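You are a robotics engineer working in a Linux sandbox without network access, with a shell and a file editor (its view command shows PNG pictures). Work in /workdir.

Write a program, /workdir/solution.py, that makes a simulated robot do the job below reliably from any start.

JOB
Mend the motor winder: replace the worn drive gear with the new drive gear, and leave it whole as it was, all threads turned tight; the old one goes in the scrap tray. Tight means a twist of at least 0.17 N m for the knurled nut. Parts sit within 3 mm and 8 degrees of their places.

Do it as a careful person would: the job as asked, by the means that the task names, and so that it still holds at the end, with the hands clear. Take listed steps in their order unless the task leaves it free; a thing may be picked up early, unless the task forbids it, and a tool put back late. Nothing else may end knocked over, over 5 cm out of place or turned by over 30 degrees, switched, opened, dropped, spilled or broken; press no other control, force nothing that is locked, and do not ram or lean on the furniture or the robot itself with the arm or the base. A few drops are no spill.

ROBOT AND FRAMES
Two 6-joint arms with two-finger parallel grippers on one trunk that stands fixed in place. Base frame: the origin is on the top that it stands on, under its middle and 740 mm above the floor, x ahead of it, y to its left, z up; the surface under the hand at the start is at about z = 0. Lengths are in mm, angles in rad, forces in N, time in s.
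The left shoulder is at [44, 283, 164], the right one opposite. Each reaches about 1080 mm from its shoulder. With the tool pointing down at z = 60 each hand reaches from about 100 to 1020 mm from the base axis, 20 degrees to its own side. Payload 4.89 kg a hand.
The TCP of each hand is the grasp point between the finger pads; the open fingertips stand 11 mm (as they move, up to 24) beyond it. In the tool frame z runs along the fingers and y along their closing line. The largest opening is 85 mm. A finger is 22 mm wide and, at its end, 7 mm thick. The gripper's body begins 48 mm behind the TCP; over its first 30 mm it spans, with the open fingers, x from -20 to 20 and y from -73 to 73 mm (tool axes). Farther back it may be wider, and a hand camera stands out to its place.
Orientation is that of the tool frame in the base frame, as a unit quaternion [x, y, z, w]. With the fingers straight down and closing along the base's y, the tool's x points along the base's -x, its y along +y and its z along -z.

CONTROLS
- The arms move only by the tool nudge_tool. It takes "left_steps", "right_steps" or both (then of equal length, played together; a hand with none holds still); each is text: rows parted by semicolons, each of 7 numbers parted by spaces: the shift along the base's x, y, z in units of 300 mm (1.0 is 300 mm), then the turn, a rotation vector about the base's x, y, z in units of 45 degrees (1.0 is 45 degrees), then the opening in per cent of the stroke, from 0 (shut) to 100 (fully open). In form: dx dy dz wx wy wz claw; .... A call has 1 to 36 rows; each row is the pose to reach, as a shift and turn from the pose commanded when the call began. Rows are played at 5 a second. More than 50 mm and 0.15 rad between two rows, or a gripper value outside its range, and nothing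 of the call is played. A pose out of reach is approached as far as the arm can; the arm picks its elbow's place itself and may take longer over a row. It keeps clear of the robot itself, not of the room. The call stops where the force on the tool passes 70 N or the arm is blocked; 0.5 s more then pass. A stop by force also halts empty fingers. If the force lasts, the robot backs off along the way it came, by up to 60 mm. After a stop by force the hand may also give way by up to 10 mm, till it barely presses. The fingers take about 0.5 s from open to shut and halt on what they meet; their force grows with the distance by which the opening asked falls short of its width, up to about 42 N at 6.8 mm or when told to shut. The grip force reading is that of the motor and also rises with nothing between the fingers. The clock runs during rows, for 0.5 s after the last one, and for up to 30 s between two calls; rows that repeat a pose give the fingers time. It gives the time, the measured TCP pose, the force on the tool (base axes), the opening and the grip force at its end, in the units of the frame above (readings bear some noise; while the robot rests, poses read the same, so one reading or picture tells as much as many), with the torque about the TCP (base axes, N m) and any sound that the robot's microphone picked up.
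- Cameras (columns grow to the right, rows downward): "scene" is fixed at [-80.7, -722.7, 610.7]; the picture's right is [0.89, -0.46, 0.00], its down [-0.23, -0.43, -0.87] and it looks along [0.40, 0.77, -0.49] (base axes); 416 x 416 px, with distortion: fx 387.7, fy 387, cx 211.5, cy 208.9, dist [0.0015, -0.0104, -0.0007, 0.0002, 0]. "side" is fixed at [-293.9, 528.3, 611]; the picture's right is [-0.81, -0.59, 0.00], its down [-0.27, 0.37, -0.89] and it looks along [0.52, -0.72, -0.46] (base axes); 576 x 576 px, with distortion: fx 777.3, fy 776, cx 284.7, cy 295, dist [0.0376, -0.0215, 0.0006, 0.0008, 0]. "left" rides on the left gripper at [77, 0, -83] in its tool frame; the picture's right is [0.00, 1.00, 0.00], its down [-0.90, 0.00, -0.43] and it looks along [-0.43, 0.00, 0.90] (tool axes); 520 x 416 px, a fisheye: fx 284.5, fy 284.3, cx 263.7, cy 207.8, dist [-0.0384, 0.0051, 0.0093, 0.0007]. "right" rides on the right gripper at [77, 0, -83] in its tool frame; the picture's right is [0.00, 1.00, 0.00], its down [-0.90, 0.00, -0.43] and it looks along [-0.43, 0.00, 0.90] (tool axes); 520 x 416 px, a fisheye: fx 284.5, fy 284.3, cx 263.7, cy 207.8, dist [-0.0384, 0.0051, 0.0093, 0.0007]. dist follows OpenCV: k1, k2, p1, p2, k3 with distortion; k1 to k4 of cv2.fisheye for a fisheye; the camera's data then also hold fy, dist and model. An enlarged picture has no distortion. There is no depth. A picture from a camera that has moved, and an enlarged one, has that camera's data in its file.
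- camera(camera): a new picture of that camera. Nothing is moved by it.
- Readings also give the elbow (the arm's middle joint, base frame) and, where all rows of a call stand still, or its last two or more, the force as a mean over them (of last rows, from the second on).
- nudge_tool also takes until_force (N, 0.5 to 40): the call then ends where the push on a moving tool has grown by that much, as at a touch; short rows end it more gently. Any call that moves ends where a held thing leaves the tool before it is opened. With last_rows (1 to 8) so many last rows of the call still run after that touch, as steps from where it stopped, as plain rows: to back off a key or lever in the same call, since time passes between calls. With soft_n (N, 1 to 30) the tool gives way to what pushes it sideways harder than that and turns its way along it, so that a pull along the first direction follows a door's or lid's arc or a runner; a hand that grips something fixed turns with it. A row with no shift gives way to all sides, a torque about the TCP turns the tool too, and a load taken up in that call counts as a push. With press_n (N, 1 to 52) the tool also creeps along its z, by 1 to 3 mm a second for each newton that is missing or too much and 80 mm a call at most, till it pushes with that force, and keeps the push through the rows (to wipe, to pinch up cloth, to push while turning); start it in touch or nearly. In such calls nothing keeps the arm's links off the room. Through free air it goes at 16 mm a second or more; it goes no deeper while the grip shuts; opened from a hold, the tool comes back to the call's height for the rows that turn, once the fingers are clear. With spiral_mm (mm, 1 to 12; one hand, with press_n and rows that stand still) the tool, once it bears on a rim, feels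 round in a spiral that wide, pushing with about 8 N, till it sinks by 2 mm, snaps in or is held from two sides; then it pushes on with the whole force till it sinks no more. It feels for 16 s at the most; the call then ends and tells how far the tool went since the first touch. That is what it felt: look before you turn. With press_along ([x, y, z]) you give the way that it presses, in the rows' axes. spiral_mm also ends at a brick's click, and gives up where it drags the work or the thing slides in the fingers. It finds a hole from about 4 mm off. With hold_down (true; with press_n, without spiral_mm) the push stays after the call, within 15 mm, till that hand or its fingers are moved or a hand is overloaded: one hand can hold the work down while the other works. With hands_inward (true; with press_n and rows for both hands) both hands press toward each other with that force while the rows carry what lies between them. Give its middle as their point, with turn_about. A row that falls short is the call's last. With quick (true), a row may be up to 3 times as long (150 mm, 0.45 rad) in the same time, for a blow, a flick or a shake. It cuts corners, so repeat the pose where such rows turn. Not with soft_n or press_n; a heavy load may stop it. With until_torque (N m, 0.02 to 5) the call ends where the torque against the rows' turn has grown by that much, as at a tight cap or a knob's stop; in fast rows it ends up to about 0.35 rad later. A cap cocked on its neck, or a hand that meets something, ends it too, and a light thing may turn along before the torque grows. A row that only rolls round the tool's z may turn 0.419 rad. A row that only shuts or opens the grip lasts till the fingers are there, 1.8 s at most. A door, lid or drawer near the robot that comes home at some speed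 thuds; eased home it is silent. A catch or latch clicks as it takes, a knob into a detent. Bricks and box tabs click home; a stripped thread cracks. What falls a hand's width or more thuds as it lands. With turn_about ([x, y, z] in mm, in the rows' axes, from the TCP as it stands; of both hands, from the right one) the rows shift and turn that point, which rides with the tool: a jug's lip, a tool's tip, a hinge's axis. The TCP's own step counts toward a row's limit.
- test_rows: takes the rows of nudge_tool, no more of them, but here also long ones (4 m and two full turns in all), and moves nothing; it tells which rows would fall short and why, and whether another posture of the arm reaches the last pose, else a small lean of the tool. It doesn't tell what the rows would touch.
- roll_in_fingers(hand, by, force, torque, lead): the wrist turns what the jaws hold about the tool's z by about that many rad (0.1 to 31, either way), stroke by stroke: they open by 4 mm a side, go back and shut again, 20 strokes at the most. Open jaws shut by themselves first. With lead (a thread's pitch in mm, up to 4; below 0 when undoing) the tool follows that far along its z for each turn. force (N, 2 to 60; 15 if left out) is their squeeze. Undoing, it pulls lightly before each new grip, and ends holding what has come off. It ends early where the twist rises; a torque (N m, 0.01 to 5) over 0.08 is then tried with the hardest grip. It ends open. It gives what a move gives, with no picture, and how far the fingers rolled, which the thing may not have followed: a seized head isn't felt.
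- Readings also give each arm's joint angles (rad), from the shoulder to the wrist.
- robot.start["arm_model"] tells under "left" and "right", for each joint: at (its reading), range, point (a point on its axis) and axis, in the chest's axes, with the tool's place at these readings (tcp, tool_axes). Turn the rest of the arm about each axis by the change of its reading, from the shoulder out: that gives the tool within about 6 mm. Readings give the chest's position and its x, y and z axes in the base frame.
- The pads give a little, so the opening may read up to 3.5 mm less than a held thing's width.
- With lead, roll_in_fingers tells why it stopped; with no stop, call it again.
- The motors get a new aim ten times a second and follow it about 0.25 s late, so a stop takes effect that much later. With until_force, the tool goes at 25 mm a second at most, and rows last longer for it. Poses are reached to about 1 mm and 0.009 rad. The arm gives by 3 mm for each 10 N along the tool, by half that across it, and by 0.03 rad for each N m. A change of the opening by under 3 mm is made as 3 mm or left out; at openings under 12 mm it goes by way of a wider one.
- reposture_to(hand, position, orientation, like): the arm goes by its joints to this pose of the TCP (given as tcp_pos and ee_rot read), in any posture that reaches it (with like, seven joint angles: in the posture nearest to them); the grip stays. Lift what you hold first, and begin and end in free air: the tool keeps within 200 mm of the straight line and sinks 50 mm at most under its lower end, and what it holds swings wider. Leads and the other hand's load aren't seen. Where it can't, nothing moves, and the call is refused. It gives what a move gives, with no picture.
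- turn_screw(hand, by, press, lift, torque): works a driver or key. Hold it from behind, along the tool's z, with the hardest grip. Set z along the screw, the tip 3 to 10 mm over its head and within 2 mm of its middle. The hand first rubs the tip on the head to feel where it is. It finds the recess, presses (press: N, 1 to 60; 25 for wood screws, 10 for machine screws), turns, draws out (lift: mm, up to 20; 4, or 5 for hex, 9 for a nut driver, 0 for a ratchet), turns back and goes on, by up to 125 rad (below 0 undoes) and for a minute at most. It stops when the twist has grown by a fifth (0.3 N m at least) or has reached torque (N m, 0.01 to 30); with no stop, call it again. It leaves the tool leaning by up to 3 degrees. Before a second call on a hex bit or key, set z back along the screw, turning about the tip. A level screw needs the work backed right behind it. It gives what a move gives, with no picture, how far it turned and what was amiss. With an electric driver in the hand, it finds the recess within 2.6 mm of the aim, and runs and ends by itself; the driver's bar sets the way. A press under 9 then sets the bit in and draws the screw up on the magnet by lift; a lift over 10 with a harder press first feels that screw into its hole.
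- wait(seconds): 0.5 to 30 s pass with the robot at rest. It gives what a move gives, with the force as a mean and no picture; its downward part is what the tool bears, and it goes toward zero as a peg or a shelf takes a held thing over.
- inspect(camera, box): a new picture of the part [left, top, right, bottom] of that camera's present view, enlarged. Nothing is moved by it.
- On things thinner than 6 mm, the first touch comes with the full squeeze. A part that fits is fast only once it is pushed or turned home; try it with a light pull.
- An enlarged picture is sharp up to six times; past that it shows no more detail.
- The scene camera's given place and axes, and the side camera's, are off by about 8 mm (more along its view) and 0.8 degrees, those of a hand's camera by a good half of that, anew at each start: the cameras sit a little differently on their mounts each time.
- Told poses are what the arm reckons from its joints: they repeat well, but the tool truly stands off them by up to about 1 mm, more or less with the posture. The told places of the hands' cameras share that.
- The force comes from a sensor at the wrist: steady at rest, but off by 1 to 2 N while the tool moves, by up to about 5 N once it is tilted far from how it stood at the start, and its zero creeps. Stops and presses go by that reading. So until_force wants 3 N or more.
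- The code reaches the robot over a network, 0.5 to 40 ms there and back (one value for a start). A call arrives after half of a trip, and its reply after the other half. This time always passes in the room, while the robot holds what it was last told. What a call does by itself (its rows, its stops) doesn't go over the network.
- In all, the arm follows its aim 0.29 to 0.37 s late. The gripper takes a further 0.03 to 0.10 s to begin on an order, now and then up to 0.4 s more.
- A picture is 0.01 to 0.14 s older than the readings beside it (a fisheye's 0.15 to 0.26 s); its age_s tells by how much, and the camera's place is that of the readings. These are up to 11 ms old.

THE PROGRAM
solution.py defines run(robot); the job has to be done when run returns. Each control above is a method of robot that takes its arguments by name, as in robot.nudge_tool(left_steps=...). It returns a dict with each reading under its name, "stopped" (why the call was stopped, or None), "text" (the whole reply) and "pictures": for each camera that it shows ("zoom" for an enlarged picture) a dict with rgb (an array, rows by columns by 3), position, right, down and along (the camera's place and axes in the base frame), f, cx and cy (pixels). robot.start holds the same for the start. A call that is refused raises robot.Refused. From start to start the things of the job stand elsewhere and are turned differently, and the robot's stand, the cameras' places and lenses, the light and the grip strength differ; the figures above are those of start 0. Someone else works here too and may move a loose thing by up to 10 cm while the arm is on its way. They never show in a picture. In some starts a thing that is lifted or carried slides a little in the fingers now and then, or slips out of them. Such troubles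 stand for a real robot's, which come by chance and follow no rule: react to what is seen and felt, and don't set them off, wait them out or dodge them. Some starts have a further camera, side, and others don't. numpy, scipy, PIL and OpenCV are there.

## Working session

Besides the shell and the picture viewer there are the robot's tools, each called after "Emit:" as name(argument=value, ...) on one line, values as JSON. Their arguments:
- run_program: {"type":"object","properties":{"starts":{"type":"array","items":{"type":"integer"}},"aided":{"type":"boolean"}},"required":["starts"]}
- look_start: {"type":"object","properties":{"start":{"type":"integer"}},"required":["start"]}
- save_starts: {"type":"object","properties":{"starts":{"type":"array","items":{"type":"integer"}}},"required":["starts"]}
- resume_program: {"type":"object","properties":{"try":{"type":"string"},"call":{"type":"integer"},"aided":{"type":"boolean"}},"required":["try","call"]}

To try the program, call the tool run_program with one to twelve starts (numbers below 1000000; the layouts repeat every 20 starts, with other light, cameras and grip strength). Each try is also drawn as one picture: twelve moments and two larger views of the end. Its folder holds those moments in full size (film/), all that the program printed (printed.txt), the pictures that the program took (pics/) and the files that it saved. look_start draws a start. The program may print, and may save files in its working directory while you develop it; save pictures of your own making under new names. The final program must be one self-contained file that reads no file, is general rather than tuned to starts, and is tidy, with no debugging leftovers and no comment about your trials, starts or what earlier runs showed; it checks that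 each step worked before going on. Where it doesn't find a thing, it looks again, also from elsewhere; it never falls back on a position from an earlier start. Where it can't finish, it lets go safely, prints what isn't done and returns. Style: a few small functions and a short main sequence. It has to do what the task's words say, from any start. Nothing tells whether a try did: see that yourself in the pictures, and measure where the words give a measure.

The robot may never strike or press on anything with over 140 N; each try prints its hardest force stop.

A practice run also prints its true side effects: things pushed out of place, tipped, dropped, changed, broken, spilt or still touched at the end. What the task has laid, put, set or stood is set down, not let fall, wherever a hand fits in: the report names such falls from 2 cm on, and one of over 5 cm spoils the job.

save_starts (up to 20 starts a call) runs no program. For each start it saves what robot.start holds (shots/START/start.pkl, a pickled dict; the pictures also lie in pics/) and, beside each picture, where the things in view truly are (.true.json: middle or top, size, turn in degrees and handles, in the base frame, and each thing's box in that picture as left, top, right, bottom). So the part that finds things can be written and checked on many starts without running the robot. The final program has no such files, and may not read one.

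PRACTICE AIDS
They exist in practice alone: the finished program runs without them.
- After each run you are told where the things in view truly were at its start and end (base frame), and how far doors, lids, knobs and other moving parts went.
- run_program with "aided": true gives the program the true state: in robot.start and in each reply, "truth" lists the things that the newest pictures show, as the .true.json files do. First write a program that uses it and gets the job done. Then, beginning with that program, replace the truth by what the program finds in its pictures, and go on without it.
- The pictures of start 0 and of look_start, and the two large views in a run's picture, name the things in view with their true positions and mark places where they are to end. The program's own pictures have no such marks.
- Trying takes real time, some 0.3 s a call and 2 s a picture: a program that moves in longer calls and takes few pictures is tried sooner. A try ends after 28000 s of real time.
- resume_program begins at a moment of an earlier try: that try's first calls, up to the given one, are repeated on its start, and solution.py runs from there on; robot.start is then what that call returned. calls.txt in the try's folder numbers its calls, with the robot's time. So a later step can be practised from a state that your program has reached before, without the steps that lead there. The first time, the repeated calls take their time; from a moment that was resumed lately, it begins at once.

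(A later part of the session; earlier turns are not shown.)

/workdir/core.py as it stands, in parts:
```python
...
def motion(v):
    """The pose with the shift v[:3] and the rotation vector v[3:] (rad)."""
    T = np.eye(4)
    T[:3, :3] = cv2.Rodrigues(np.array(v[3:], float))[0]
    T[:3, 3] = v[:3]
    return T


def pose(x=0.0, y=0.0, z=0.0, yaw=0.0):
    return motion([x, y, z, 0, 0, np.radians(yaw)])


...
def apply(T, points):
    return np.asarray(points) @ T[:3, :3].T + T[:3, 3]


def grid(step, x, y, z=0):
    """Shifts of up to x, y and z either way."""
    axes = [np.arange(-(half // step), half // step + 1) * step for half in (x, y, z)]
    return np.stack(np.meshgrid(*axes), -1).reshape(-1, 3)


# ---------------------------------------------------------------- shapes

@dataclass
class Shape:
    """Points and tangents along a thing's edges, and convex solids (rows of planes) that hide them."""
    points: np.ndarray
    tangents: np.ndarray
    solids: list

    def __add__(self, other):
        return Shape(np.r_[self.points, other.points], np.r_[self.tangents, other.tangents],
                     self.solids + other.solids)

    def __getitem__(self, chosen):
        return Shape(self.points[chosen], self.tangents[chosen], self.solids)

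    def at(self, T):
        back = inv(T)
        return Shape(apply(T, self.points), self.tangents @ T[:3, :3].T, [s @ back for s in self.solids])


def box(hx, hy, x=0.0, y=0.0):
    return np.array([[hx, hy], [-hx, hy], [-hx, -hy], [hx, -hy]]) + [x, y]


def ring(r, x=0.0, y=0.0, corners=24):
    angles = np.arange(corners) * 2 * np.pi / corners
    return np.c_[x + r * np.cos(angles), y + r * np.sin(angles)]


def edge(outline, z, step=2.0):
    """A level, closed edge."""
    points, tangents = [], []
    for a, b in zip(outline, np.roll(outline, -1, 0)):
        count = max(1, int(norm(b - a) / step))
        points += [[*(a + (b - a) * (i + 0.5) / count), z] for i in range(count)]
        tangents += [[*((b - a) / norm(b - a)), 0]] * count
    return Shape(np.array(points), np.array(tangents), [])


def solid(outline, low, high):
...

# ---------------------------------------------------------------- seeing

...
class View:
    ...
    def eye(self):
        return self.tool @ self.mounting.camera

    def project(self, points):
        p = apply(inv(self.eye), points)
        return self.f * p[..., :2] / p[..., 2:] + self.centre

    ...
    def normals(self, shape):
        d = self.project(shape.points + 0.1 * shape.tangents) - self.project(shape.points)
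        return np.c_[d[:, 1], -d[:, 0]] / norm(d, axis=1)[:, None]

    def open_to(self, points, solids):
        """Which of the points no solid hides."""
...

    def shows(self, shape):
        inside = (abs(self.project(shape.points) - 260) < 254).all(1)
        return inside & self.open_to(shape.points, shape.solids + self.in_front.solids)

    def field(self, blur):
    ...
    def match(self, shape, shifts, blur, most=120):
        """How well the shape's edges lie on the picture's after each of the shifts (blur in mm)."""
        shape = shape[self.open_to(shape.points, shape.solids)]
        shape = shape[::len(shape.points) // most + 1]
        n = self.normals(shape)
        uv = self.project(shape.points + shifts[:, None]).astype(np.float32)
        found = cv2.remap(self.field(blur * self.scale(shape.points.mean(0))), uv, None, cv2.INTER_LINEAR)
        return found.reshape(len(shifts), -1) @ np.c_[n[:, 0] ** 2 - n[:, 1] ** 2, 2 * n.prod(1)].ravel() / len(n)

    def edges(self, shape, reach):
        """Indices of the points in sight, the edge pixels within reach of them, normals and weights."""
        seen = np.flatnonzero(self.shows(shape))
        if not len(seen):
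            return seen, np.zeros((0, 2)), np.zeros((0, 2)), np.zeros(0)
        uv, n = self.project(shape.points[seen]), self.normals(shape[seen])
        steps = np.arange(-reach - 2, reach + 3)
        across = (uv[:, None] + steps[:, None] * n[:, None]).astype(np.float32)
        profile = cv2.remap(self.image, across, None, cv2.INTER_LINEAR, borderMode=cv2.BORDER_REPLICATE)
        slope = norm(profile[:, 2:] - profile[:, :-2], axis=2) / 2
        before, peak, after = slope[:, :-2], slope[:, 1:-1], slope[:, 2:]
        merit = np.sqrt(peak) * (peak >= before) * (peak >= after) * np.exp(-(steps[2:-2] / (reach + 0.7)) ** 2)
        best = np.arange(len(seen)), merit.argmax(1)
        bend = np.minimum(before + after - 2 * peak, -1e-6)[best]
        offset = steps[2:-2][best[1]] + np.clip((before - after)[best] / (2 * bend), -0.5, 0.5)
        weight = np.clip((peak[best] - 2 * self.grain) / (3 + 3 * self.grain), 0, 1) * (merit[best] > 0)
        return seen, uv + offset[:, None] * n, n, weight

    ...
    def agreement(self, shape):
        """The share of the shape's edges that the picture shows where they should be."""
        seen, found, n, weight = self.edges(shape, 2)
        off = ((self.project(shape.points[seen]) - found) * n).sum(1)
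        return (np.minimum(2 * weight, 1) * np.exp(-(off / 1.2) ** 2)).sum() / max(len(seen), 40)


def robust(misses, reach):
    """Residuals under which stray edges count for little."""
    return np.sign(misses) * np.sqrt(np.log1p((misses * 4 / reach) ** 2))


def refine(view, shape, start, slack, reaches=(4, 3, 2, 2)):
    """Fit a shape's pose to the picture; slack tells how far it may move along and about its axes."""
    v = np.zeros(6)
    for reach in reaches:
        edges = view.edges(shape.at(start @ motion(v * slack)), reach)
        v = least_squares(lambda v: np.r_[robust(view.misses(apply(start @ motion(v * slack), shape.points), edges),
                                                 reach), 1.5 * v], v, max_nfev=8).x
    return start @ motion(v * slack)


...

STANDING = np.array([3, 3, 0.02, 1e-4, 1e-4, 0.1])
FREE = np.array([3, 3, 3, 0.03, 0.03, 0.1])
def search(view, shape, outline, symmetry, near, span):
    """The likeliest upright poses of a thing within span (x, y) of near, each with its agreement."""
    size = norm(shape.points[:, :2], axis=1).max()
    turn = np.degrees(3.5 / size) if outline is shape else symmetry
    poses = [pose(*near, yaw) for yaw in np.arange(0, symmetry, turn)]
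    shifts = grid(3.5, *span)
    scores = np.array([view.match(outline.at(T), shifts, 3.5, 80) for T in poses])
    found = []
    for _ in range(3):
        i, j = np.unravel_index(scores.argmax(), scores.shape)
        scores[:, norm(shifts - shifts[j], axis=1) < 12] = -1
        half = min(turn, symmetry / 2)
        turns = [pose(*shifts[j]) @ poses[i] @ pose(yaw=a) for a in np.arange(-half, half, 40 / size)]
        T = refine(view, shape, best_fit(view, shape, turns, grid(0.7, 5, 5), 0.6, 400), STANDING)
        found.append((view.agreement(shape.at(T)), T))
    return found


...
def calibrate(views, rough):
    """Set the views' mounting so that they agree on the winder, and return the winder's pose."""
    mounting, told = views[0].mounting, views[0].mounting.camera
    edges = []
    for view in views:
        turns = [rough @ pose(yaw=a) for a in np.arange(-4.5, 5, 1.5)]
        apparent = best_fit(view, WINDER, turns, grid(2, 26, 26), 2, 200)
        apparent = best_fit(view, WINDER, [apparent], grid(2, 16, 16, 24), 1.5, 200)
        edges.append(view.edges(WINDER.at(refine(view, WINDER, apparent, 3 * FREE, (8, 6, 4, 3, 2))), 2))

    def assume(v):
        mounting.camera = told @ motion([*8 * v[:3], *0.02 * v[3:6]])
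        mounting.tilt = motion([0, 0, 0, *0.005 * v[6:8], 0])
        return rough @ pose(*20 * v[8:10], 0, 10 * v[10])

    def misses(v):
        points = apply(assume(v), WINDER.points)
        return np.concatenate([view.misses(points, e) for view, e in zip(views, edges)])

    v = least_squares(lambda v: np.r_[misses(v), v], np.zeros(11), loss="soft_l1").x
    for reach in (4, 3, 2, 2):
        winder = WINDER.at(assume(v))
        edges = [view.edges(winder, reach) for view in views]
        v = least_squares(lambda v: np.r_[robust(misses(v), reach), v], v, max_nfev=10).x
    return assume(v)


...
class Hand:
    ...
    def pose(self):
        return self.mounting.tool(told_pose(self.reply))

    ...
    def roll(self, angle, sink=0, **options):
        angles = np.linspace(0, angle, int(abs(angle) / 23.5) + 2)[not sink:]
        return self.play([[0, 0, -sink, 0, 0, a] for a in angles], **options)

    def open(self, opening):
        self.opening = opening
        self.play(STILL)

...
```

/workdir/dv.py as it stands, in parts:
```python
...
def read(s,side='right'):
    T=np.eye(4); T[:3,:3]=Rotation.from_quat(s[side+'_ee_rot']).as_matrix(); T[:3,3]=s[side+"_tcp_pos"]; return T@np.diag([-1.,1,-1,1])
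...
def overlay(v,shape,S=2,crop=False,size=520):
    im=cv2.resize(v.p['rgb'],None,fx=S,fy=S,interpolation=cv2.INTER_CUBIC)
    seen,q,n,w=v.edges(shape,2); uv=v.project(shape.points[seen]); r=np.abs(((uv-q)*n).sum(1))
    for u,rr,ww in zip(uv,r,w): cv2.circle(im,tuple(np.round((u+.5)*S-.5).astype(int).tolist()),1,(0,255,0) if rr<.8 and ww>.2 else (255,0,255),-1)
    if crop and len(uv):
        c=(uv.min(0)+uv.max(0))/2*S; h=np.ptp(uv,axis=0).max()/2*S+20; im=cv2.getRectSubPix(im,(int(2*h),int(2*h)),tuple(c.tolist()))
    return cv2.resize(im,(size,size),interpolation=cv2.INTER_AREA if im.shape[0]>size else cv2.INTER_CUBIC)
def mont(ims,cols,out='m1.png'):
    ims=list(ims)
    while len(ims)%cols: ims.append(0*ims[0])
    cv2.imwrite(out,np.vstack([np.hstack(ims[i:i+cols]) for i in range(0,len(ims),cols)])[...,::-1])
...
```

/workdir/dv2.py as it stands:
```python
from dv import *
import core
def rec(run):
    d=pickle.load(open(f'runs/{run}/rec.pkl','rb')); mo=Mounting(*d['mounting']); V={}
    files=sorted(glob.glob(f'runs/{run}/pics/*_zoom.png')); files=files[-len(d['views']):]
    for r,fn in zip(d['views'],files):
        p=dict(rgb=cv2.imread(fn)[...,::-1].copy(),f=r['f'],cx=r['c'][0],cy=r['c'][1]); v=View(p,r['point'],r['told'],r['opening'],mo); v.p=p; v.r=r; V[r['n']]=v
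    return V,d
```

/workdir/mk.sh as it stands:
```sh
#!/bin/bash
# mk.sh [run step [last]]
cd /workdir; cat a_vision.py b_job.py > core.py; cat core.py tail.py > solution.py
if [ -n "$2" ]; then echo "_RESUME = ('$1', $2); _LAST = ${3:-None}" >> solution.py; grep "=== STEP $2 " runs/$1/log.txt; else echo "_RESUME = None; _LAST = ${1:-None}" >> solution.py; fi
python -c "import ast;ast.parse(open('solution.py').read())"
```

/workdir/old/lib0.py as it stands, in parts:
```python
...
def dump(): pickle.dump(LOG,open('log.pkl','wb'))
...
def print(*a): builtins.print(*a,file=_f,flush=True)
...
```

```bash
cd /workdir; for r in runs/017_*; do grep -H ^DROP $r/log.txt | sed -E 's/runs.017_start//; s/.log.txt:DROP//; s/\.0//g'; done | sort -k2,3 -s; grep -h "70 N\|passed 70\|STOP.*force on the tool pass" runs/017_*/log.txt | cut -c1-220
```

```text
43 cover off d76 lean-7 v19 ([36, 53, 35], -122, 15, [5, 65])
57 cover off d61 lean0 v40 ([-94, 87, 15], -102, 110, [-5, 34])
59 cover off d82 lean-8 v36 ([47, 71, 13], -92, 10, [0, 26])
40 cover over d19 lean-8 v24 ([68, 11, 15], -78, 110, [-5, 34])
41 cover over d22 lean0 v34 ([74, -9, 15], -83, 110, [-5, 34])
42 cover over d5 lean7 v0 ([64, -4, 10], -92, 0, [0, 19])
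45 cover over d22 lean-6 v0 ([-85, 27, 27], 79, 13, [0, 55])
46 cover over d11 lean0 v16 ([105, 23, 14], -83, 6, [0, 29])
48 cover over d14 lean-1 v0 ([92, -6, 15], -83, 110, [-5, 34])
50 cover over d13 lean0 v28 ([121, -4, 10], -83, 0, [0, 19])
50 cover over d17 lean-1 v0 ([97, 48, 15], -49, 110, [-5, 34])
53 cover over d24 lean10 v21 ([-109, -100, 15], -3, 110, [-5, 34])
55 cover over d12 lean-1 v36 ([75, -7, 17], -82, 5, [0, 34])
43 crank off d55 lean-0 v30 ([75, 26, 17], 78, 161, [-11, 46])
45 crank off d90 lean-0 v18 ([-167, -21, 16], -2, 0, [0, 32])
46 crank off d78 lean9 v20 ([-53, 72, 18], -106, 18, [-1, 37])
48 crank off d36 lean0 v11 ([149, -33, 10], -2, 90, [-3, 23])
40 crank over d19 lean-6 v0 ([-1, -16, 75], -169, 126, [54, 95])
41 crank over d4 lean-13 v0 ([-1, -5, 64], -176, 180, [48, 80])
42 crank over d20 lean-0 v33 ([-85, 41, 10], -129, 90, [-3, 23])
50 crank over d15 lean5 v0 ([51, -107, 10], -76, 90, [-3, 23])
53 crank over d16 lean14 v21 ([-77, -39, 10], -153, 90, [-3, 23])
55 crank over d13 lean-25 v0 ([-126, -58, 16], 14, 0, [0, 32])
57 crank over d3 lean-0 v0 ([-92, -37, 10], -55, 90, [-3, 23])
59 crank over d22 lean18 v0 ([-103, 13, 10], 1, 90, [-3, 23])
40 left nut over d10 lean0 v0 ([2, 286, 7], -50, 180, [0, 13])
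41 left nut over d13 lean0 v0 ([110, 24, 7], 15, 180, [0, 13])
42 left nut over d17 lean-15 v31 ([-100, 39, 7], -145, 0, [0, 13])
43 left nut over d23 lean-0 v0 ([-29, 112, 7], 172, 180, [0, 13])
45 left nut off d86 lean-16 v39 ([189, -130, 7], -177, 180, [0, 13])
46 left nut off d37 lean5 v13 ([40, 123, 12], -13, 90, [-5, 28])
48 left nut over d11 lean0 v40 ([-45, 157, 7], 30, 0, [0, 13])
48 left nut off d61 lean1 v34 ([180, 237, 12], -152, 90, [-5, 28])
50 left nut off d73 lean0 v33 ([-50, 16, 7], 68, 0, [0, 13])
53 left nut off d49 lean-0 v12 ([74, 73, 7], 74, 0, [0, 13])
53 left nut over d17 lean23 v24 ([95, 118, 7], 142, 180, [0, 13])
55 left nut off d43 lean18 v17 ([-73, 51, 7], 105, 180, [0, 13])
57 left nut off d61 lean6 v27 ([232, 22, 9], 75, 22, [-2, 19])
59 left nut over d20 lean0 v0 ([82, 76, 7], 67, 0, [0, 13])
59 left nut over d4 lean4 v0 ([78, 13, 7], 54, 180, [0, 13])
40 right nut over d6 lean0 v0 ([-83, -117, 7], 25, 180, [0, 13])
41 right nut over d24 lean-0 v0 ([-596, -46, -733], -175, 0, [-740, -727])
42 right nut over d8 lean0 v0 ([164, -53, 7], -36, 0, [0, 13])
42 right nut over d17 lean0 v20 ([99, -224, 12], 167, 90, [-5, 28])
43 right nut over d4 lean-0 v37 ([-44, -135, 12], 121, 90, [-5, 28])
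45 right nut over d23 lean-0 v25 ([54, -84, 7], -48, 180, [0, 13])
46 right nut over d19 lean0 v0 ([16, -63, 78], 112, 0, [71, 84])
48 right nut over d13 lean-25 v0 ([-200, 130, 7], -61, 180, [0, 13])
50 right nut off d67 lean14 v29 ([125, -28, 12], 84, 90, [-5, 28])
53 right nut over d11 lean-19 v0 ([58, -3, 7], 72, 180, [0, 13])
55 right nut over d18 lean0 v0 ([-11, -58, 78], 67, 0, [71, 84])
57 right nut off d68 lean-0 v20 ([-15, -5, 78], 61, 0, [71, 84])
59 right nut over d20 lean-0 v0 ([-14, -59, 78], 66, 0, [71, 84])
40 worn gear over d4 lean-7 v0 ([-40, 15, 18], 103, 114, [-19, 54])
41 worn gear over d14 lean0 v0 ([-2, 37, 71], 104, 137, [36, 106])
42 worn gear off d64 lean8 v19 ([-105, 10, 23], -126, 97, [-11, 57])
43 worn gear over d24 lean18 v12 ([43, -68, 17], 110, 114, [-17, 52])
45 worn gear over d12 lean0 v38 ([-53, 34, 15], 157, 120, [-26, 57])
46 worn gear over d10 lean10 v19 ([-72, 18, 15], -156, 121, [-23, 53])
48 worn gear over d14 lean13 v28 ([-97, 102, 22], -26, 0, [0, 43])
48 worn gear over d19 lean-14 v34 ([-77, -41, 14], -159, 122, [-19, 47])
50 worn gear over d20 lean24 v28 ([-34, -19, 18], -131, 113, [-20, 55])
53 worn gear off d74 lean-2 v28 ([-62, 8, 15], -38, 118, [-27, 56])
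55 worn gear over d7 lean0 v28 ([121, -51, 30], -10, 26, [-4, 64])
57 worn gear over d23 lean19 v28 ([-30, 35, 18], 121, 113, [-20, 56])
59 worn gear over d12 lean0 v0 ([-389, 189, -725], -143, 117, [-766, -684])
238 fetch.grasp.go t344 199.4 76.6 67.7 y82.6 t(-0.2 -0.0) F [-3.4, -0.2, 3.4] Tz -0.02 op 44.0  STOP stopped in row 3 (right hand): the force on the tool passed its limit at 70 N (the reading 
73 grasp.shut_on.shut.open t110 124.1 -99.7 24.0 y14.0 t(0.0 0.2) F [-0.9, -0.4, 0.9] Tz 0.01 op 27.6  STOP stopped in row 1 (right hand): the force on the tool passed its limit at 70 N (the reading 
```

```bash
cd /workdir && cat > t5.py <<'E'
from dv2 import *
import sys
word=sys.argv[1]; ims=[]
for r in sorted(glob.glob('runs/017_*')):
    V,d=rec(r[5:])
    for dr in d['drops']:
        if word in dr['part'] and dr['truth'] and dr['truth']['centre'][2]>0:
            vs=[V[n] for n in sorted(V) if dr['first']<n<=dr['last'] and V[n].r['radius']<115]
            if vs and (dr['truth']['tilt']>1 or dr['truth']['centre'][2]>30):
                im=cv2.resize(vs[min(1,len(vs)-1)].p['rgb'],(int(sys.argv[2]),)*2,interpolation=cv2.INTER_AREA).copy(); cv2.putText(im,'%s t%d'%(r[-2:],dr['truth']['tilt']),(4,16),0,.55,(255,255,0),2); ims.append(im)
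mont(ims,int(sys.argv[3]),sys.argv[4])
E
python t5.py nut 260 6 m1.png; python t5.py crank 300 5 m2.png; python t5.py cover 300 5 m3.png; python t5.py gear 300 5 m4.png
```

```text
(no output)
```

View /workdir/m1.png

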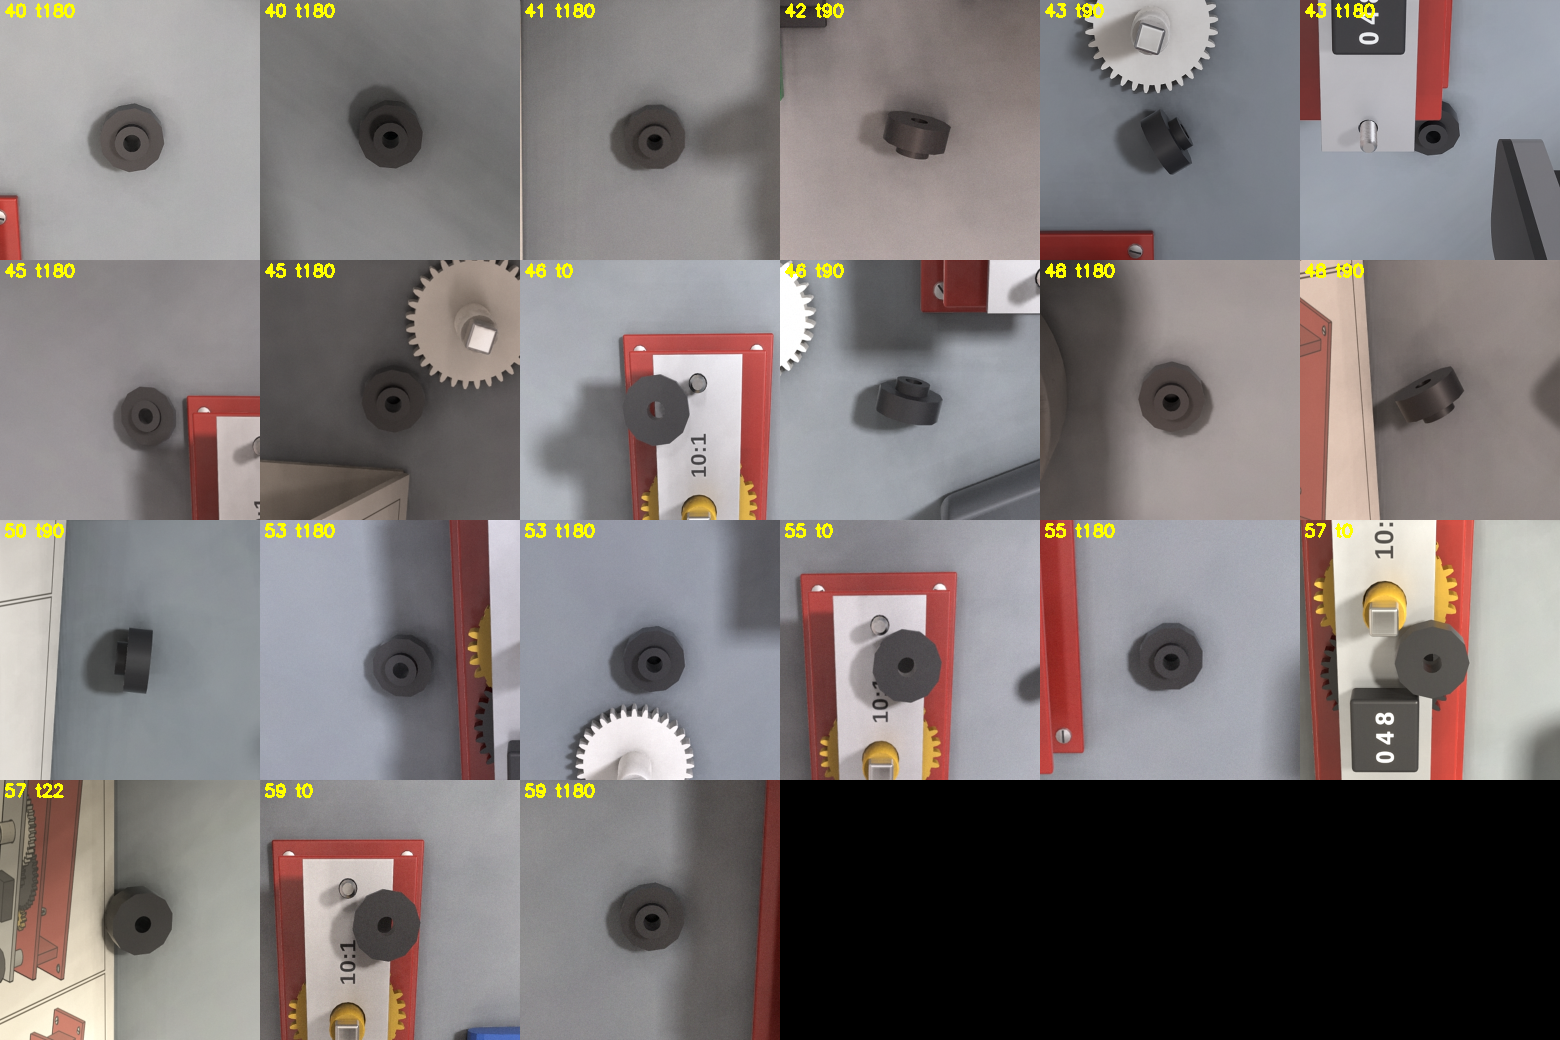

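View /workdir/m2.png

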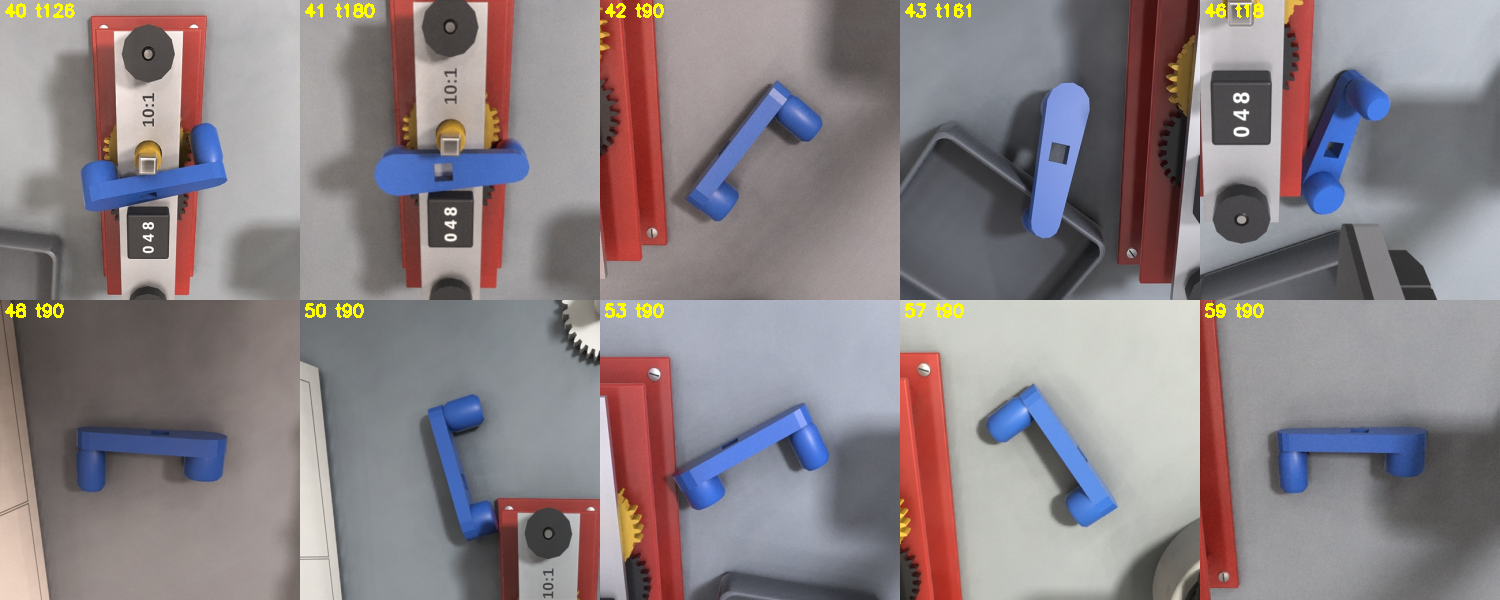

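View /workdir/m3.png

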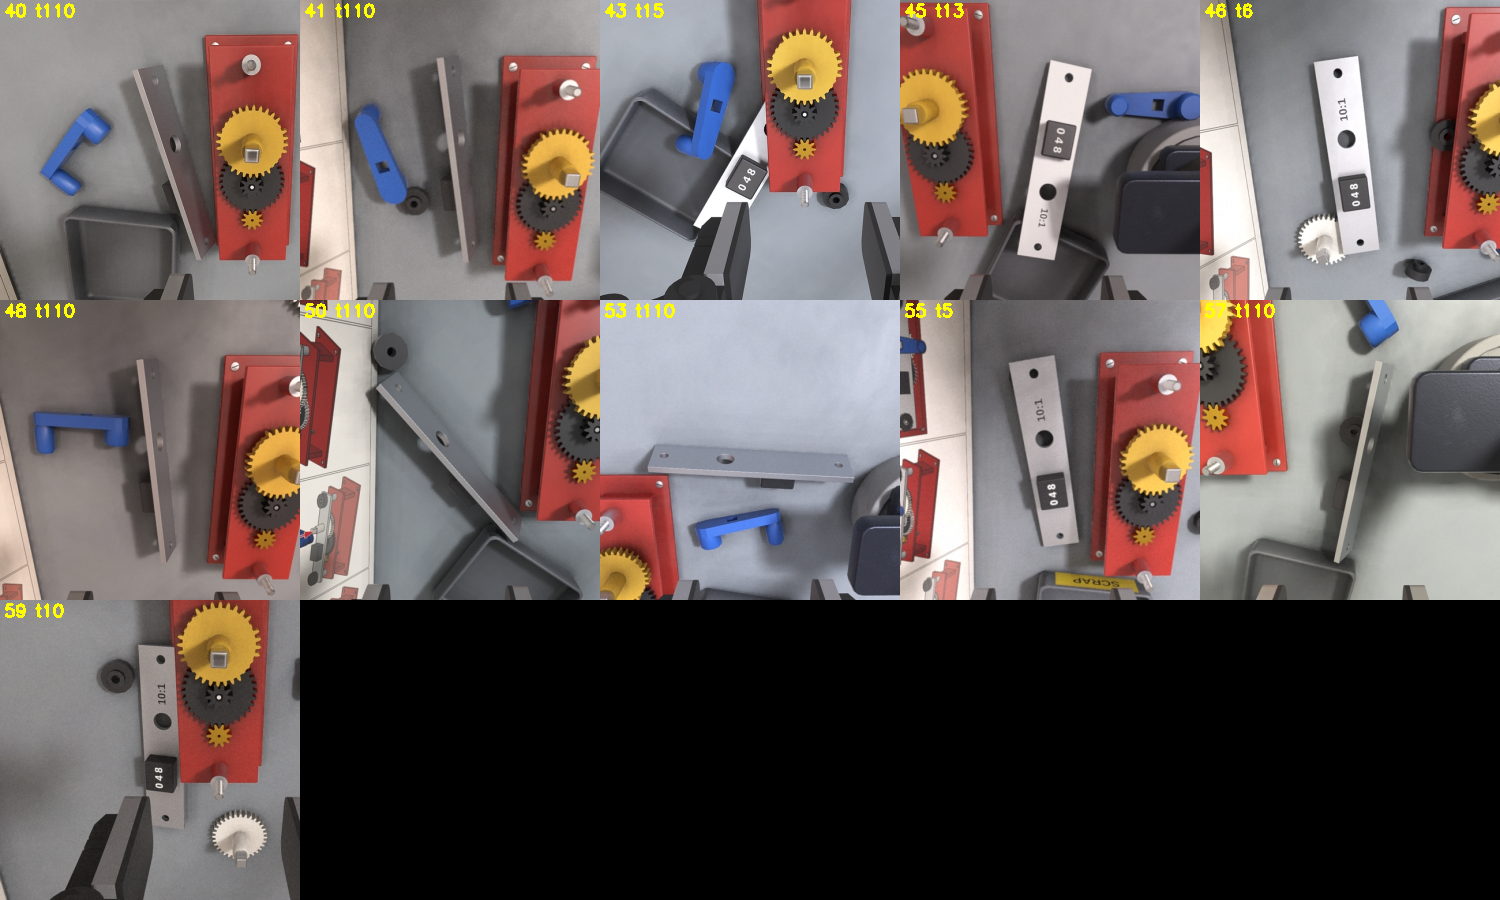

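View /workdir/m4.png

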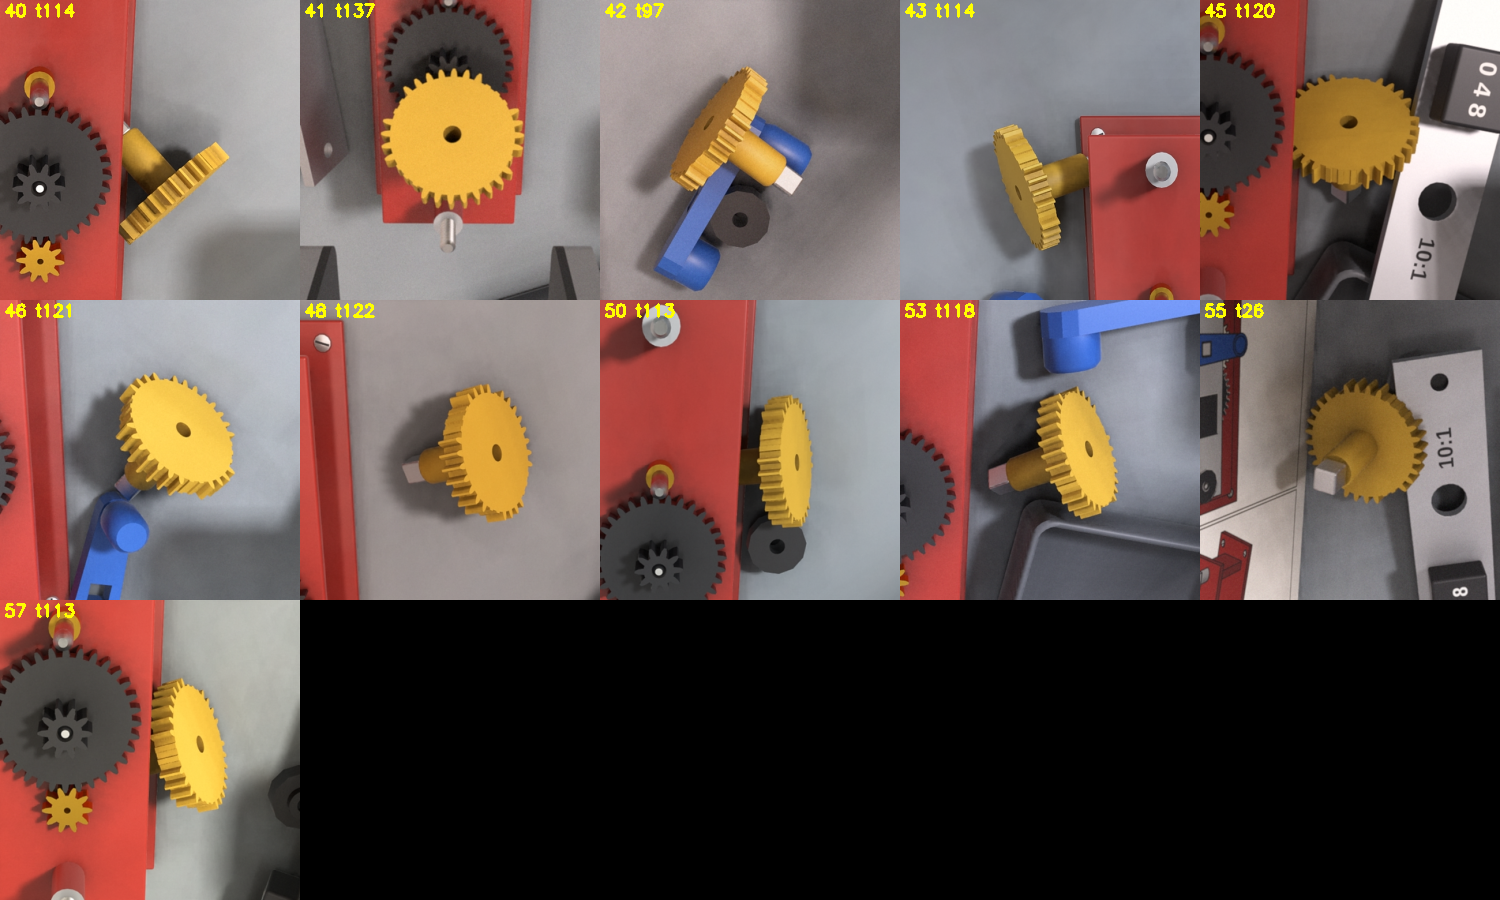

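```bash
cd /workdir && cp core.py old/core_016.py && cp a_vision.py old/a_016.py && cp b_job.py old/b_016.py && python - <<'E'
s=open('a_vision.py').read()
a=s.index('# ---------------------------------------------------------------- shapes')
b=s.index('# ---------------------------------------------------------------- seeing')
new='''# ---------------------------------------------------------------- shapes

@dataclass
class Shape:
    """Marks along a thing's edges, and convex solids (rows of planes) that hide them.

    A mark is a point, the edge's tangent there and, on a round side only, the way that side faces.
    """
    marks: np.ndarray
    solids: list

    @property
    def points(self):
        return self.marks[:, 0]

    def __add__(self, other):
        return Shape(np.r_[self.marks, other.marks], self.solids + other.solids)

    def __getitem__(self, chosen):
        return Shape(self.marks[chosen], self.solids)

    def at(self, T):
        back = inv(T)
        return Shape(self.marks @ T[:3, :3].T + [T[:3, 3], [0] * 3, [0] * 3], [s @ back for s in self.solids])


def box(hx, hy, x=0.0, y=0.0):
    return np.array([[hx, hy], [-hx, hy], [-hx, -hy], [hx, -hy]]) + [x, y]


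def ring(r, x=0.0, y=0.0, corners=24):
    angles = np.arange(corners) * 2 * np.pi / corners
    return np.c_[x + r * np.cos(angles), y + r * np.sin(angles)]


def edge(outline, z, step=2.0):
    """A level, closed edge."""
    marks = []
    for a, b in zip(outline, np.roll(outline, -1, 0)):
        count = max(1, int(norm(b - a) / step))
        marks += [[[*(a + (b - a) * (i + 0.5) / count), z], [*((b - a) / norm(b - a)), 0], [0] * 3]
                  for i in range(count)]
    return Shape(np.array(marks), [])


def solid(outline, low, high):
    """An upright convex prism whose edges are not looked for."""
    sides = np.roll(outline, -1, 0) - outline
    out = np.c_[sides[:, 1], -sides[:, 0]] / norm(sides, axis=1)[:, None]
    planes = np.r_[np.c_[out, 0 * out[:, 0], -(out * outline).sum(1)], [[0, 0, 1, -high], [0, 0, -1, low]]]
    return Shape(np.zeros((0, 3, 3)), [planes])


def prism(outline, low, high, step=2.0):
    return solid(outline, low, high) + edge(outline, low, step) + edge(outline, high, step)


def rod(r, low, high, x=0.0, y=0.0):
    """An upright cylinder with the lines along its side."""
    marks = [[[x + r * c, y + r * s, z], [0, 0, 1], [c, s, 0]] for c, s in ring(1) for z in np.arange(low + 1, high, 1.5)]
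    return Shape(np.array(marks), solid(ring(r, x, y), low, high).solids)


def teeth():
    radii = np.array([22.2, 23.9, 25.36, 25.36, 23.9, 22.2])
    angles = np.arange(32)[:, None] * np.pi / 16 + np.array([-1.26, -1.0, -0.52, 0.52, 1.0, 1.26]) / radii
    return np.c_[(radii * np.cos(angles)).ravel(), (radii * np.sin(angles)).ravel()]


def finger(side, opening):
    gap = opening / 2
    return (solid(box(11.5, 4.3, 0, side * (gap + 3.7)), -24, 16)
            + solid(box(14, 12, 0, side * (gap + 13)), -4, 50)
            + solid(box(20, 32, 0, side * (gap + 32)), 18, 85))


CRANK_ARM = np.r_[ring(11.05, 23.9, corners=16)[np.arange(-4, 5)], ring(7.57, -36.1, corners=16)[4:13]]
CRANK = (prism(CRANK_ARM, 0, 9, 1.5) + edge(box(4.6, 4.6), 9, 1) + edge(box(4.6, 4.6), 0, 1)
         + rod(10.7, 9, 19.7, 23.9) + solid(ring(9.1, 23.9), 9, 22.2) + edge(ring(9.1, 23.9), 22.2)
         + rod(8.4, 9, 28.8, -36.1) + solid(ring(6.05, -36.1), 9, 32) + edge(ring(6.05, -36.1), 32))
NUT = (prism(ring(12.5, corners=12), 4, 13, 1.2) + rod(12.3, 4, 13)[slice(None)] + edge(ring(3.4, corners=16), 13)
       + rod(6.5, 0, 4) + edge(ring(6.5), 0) + edge(ring(3.4, corners=16), 0))
NUT.solids.pop(1)
COVER = prism(box(17, 82), 0, 4.7) + prism(box(11.6, 11.6, 0, 20), 4.7, 18.5)
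for z in (0, 4.7):
    COVER += edge(ring(7.5, 0, -22), z) + edge(ring(3.6, 0, 72, 16), z) + edge(ring(3.6, 0, -72, 16), z)
HUB = (rod(7, 8, 33) + edge(ring(6.4), 33.2) + prism(box(4.3, 4.3), 33.2, 42.9, 0.8) + edge(ring(3.2, corners=16), 0))
GEAR = HUB + solid(ring(26), 0, 8) + edge(teeth(), 8) + edge(teeth(), 0)
BLANK = HUB + prism(ring(24, corners=48), 0, 8, 1)
TRAY = edge(box(54.7, 49.7), 29, 3) + edge(box(52.5, 47.5), 29, 3)
BODY = (prism(box(36, 92), 0, 4) + prism(box(29, 84), 41, 45) + solid(box(22, 74), 0, 41)
        + solid(ring(25, 0, 10), 46, 55))
for sx, sy in itertools.product((-1, 1), repeat=2):
    BODY += edge(ring(3.2, 28 * sx, 84 * sy, 12), 4.7)
WINDER = (BODY + GEAR[:0].at(pose(0, -22, 55)) + COVER.at(pose(0, 0, 66)) + NUT.at(pose(0, -72, 71))
          + NUT.at(pose(0, 72, 71)) + CRANK.at(pose(0, -22, 88)))


'''
s=s[:a]+new+s[b:]
s=s.replace("d = self.project(shape.points + 0.1 * shape.tangents)","d = self.project(shape.points + 0.1 * shape.marks[:, 1])")
s=s.replace('''    def shows(self, shape):
        inside = (abs(self.project(shape.points) - 260) < 254).all(1)
        return inside & self.open_to(shape.points, shape.solids + self.in_front.solids)
''','''    def outlines(self, shape, solids):
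        """Indices of the marks that stand out as edges from here and that no solid hides."""
        rays = self.eye[:3, 3] - shape.points
        slant = abs(np.einsum("ijk,ik->ij", shape.marks[:, 1:], rays)) / norm(rays, axis=1)[:, None]
        chosen = np.flatnonzero((slant < [0.9, 0.13]).all(1))
        return chosen[self.open_to(shape.points[chosen], solids)]
''')
s=s.replace("shape = shape[self.open_to(shape.points, shape.solids)]","shape = shape[self.outlines(shape, shape.solids)]")
s=s.replace('''        seen = np.flatnonzero(self.shows(shape))
''','''        seen = self.outlines(shape, shape.solids + self.in_front.solids)
        seen = seen[(abs(self.project(shape.points[seen]) - 260) < 254).all(1)]
''')
a=s.index('def refine('); b=s.index('STANDING =')
s=s[:a]+'''def moved(T, shape, v):
    """A shape's pose T shifted by v[:3] and turned by v[3:] (rad) about the shape's middle."""
    middle = apply(T, shape.points.mean(0))
    return pose(*middle) @ motion(v) @ pose(*-middle) @ T


def refine(views, shape, start, slack, reaches=(4, 3, 2, 2)):
    """Fit a shape's pose to the pictures; slack tells how far it may move along and about the base's axes."""
    def misses(v):
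        points = apply(moved(start, shape, v * slack), shape.points)
        return np.concatenate([view.misses(points, e) for view, e in zip(views, edges)])

    v = np.zeros(6)
    for reach in reaches:
        edges = [view.edges(shape.at(moved(start, shape, v * slack)), reach) for view in views]
        v = least_squares(lambda v: np.r_[robust(misses(v), reach), 1.5 * v], v, max_nfev=8).x
    return moved(start, shape, v * slack)


def best_fit(views, shape, poses, shifts, blur, most=120):
    scores = np.array([sum(view.match(shape.at(T), shifts, blur, most) for view in views) for T in poses])
    i, j = np.unravel_index(scores.argmax(), scores.shape)
    return pose(*shifts[j]) @ poses[i]


'''+s[b:]
s=s.replace("refine(view, shape, best_fit(view, shape,","refine([view], shape, best_fit([view], shape,").replace("best_fit(view, WINDER","best_fit([view], WINDER").replace("refine(view, WINDER","refine([view], WINDER")
open('a_vision.py','w').write(s)
E
./mk.sh; cat > drops.py <<'E'
from dv2 import *
SH={'crank':CRANK,'cover':COVER,'right nut':NUT,'left nut':NUT,'worn gear':GEAR}
def alldrops(word=''):
    for r in sorted(glob.glob('runs/017_*')):
        V,d=rec(r[5:])
        for dr in d['drops']:
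            if word in dr['part'] and dr['truth'] and dr['truth']['centre'][2]>0:
                vs=[V[n] for n in sorted(V) if dr['first']<n<=dr['last']]
                dr['wide']=[v for v in vs if v.r['radius']>200]; dr['close']=[v for v in vs if v.r['radius']<115]; dr['mid']=[v for v in vs if v.r['radius']==130]
                dr['run']=r[-2:]; dr['st']=pickle.loads(dr['state']); dr['shape']=SH[dr['part']]; dr['c']=np.array(dr['truth']['centre'],float); dr['V']=V
                yield dr
def tilt(T): return np.degrees(np.arccos(np.clip(T[2,2],-1,1)))
CEN={id(CRANK):[-4.8,0,16],id(COVER):[0,0,9.5],id(NUT):[0,0,6.5],id(GEAR):[0,0,21.5]}
E
cat > t6.py <<'E'
from drops import *
import itertools
word=sys.argv[1]; ims=[]; out={}
for dr in alldrops(word):
    sh=dr['shape']; t=dr['truth']['tilt']; vs=dr['close']
    if len(vs)<2: continue
    co=BLANK if sh is GEAR else sh
    dirs={id(CRANK):(0,30,90,150,180,210,270,330),id(COVER):(0,90,180,270),id(NUT):(0,),id(GEAR):(0,)}[id(sh)]
    poses=[pose(*dr['c'],yaw)@motion([0,0,0,np.radians(t),0,0])@pose(yaw=a)@pose(*-np.array(CEN[id(sh)])) for yaw in np.arange(0,360,3 if sh is COVER else 6) for a in (dirs if t>1 else [0])]
    T=best_fit(vs,co,poses,grid(2,2,2,2),2)
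    for blur in (2,1.2,1.2,.7):
        T=best_fit(vs,co,[moved(T,co,[0,0,0,*v]) for v in grid(1,1,1,1)*blur/norm(np.ptp(co.points,axis=0))*2.5],grid(blur,blur,blur,blur),blur)
    T=best_fit(vs,sh,[T@pose(yaw=a) for a in (np.arange(0,90,1.5) if sh is GEAR else np.arange(0,30,3) if sh is NUT else [0])],grid(.5,1,1,1),.5,400)
    T=refine(vs,sh,T,FREE,(6,4,3,2))
    print(dr['run'],dr['part'],t,'%.0f'%tilt(T),apply(T,CEN[id(sh)])-dr['c'],np.array([v.agreement(sh.at(T)) for v in vs]),'low %.1f'%apply(T,sh.points)[:,2].min())
    out[dr['run'],dr['last']]=T
    if t>1: ims+=[overlay(v,sh.at(T),S=3,crop=True,size=320) for v in vs[:int(sys.argv[2])]]
mont(ims[:25],5); pickle.dump(out,open(f'gt_{word}.pkl','wb'))
E
time python t6.py nut 1
```

```text
40 right nut 180 180 [ 0.86  0.53 -0.1 ] [0.39 0.87 0.73] low 0.4
40 left nut 180 179 [0.88 0.16 0.19] [0.79 0.65] low 0.6
41 left nut 180 180 [-0.68 -0.14  0.79] [0.68 0.67 0.65] low 1.3
42 right nut 0 0 [-0.39 -0.13 -0.14] [0.79 0.53 0.75] low 0.3
42 right nut 90 90 [-0.93  0.74 -0.31] [0.41 0.8  0.69] low -0.7
42 left nut 0 0 [-0.78 -0.08  0.07] [0.64 0.65 0.82] low 0.5
43 right nut 90 90 [0.17 0.55 0.38] [0.91 0.82 0.84] low 0.1
43 left nut 180 179 [-1.28  0.01  0.67] [0.77 0.42 0.41] low 1.0
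45 right nut 180 180 [-0.02  1.1  -0.01] [0.48 0.74 0.61] low 0.5
45 left nut 180 180 [ 0.09  0.73 -0.05] [0.42 0.64 0.66] low 0.4
46 right nut 0 0 [-0.19  0.6  -0.03] [0.68 0.74 0.77] low 71.4
46 left nut 90 90 [0.18 0.23 0.44] [0.29 0.75 0.72] low 0.1
48 left nut 0 0 [-0.2   0.26  0.21] [0.9  0.66 0.81] low 0.7
48 left nut 90 90 [-0.1   0.04  0.33] [0.82 0.81 0.81] low 0.1
50 right nut 90 90 [ 0.25 -0.12  0.79] [0.85 0.63 0.81] low 0.4
50 left nut 0 0 [-0.11 -0.16  1.13] [0.74 0.9  0.64] low 1.6
53 right nut 180 180 [-0.26  0.76  0.33] [0.51 0.74 0.57] low 0.8
53 left nut 0 0 [-0.05  1.25 -0.07] [0.77 0.73 0.55] low 0.4
53 left nut 180 180 [-0.84  0.04 -0.2 ] [0.78 0.8  0.69] low 0.3
55 right nut 0 0 [0.79 0.19 0.14] [0.77 0.76 0.79] low 71.6
55 left nut 180 180 [0.35 0.44 0.14] [0.37 0.75 0.68] low 0.6
57 right nut 0 0 [-0.79  0.08 -0.18] [0.86 0.68 0.83] low 71.3
57 left nut 22 22 [-0.79  0.78 -0.1 ] [0.81 0.61 0.78] low 0.5
59 right nut 0 1 [ 0.11 -0.46 -0.39] [0.45 0.77 0.7 ] low 71.0
59 left nut 0 0 [ 0.33 -0.4  -0.39] [0.39 0.71 0.58] low 0.1
59 left nut 180 180 [ 0.23  0.01 -0.66] [0.52 0.34 0.48] low -0.2
real	0m37.547s
user	0m35.281s
sys	0m1.707s
```

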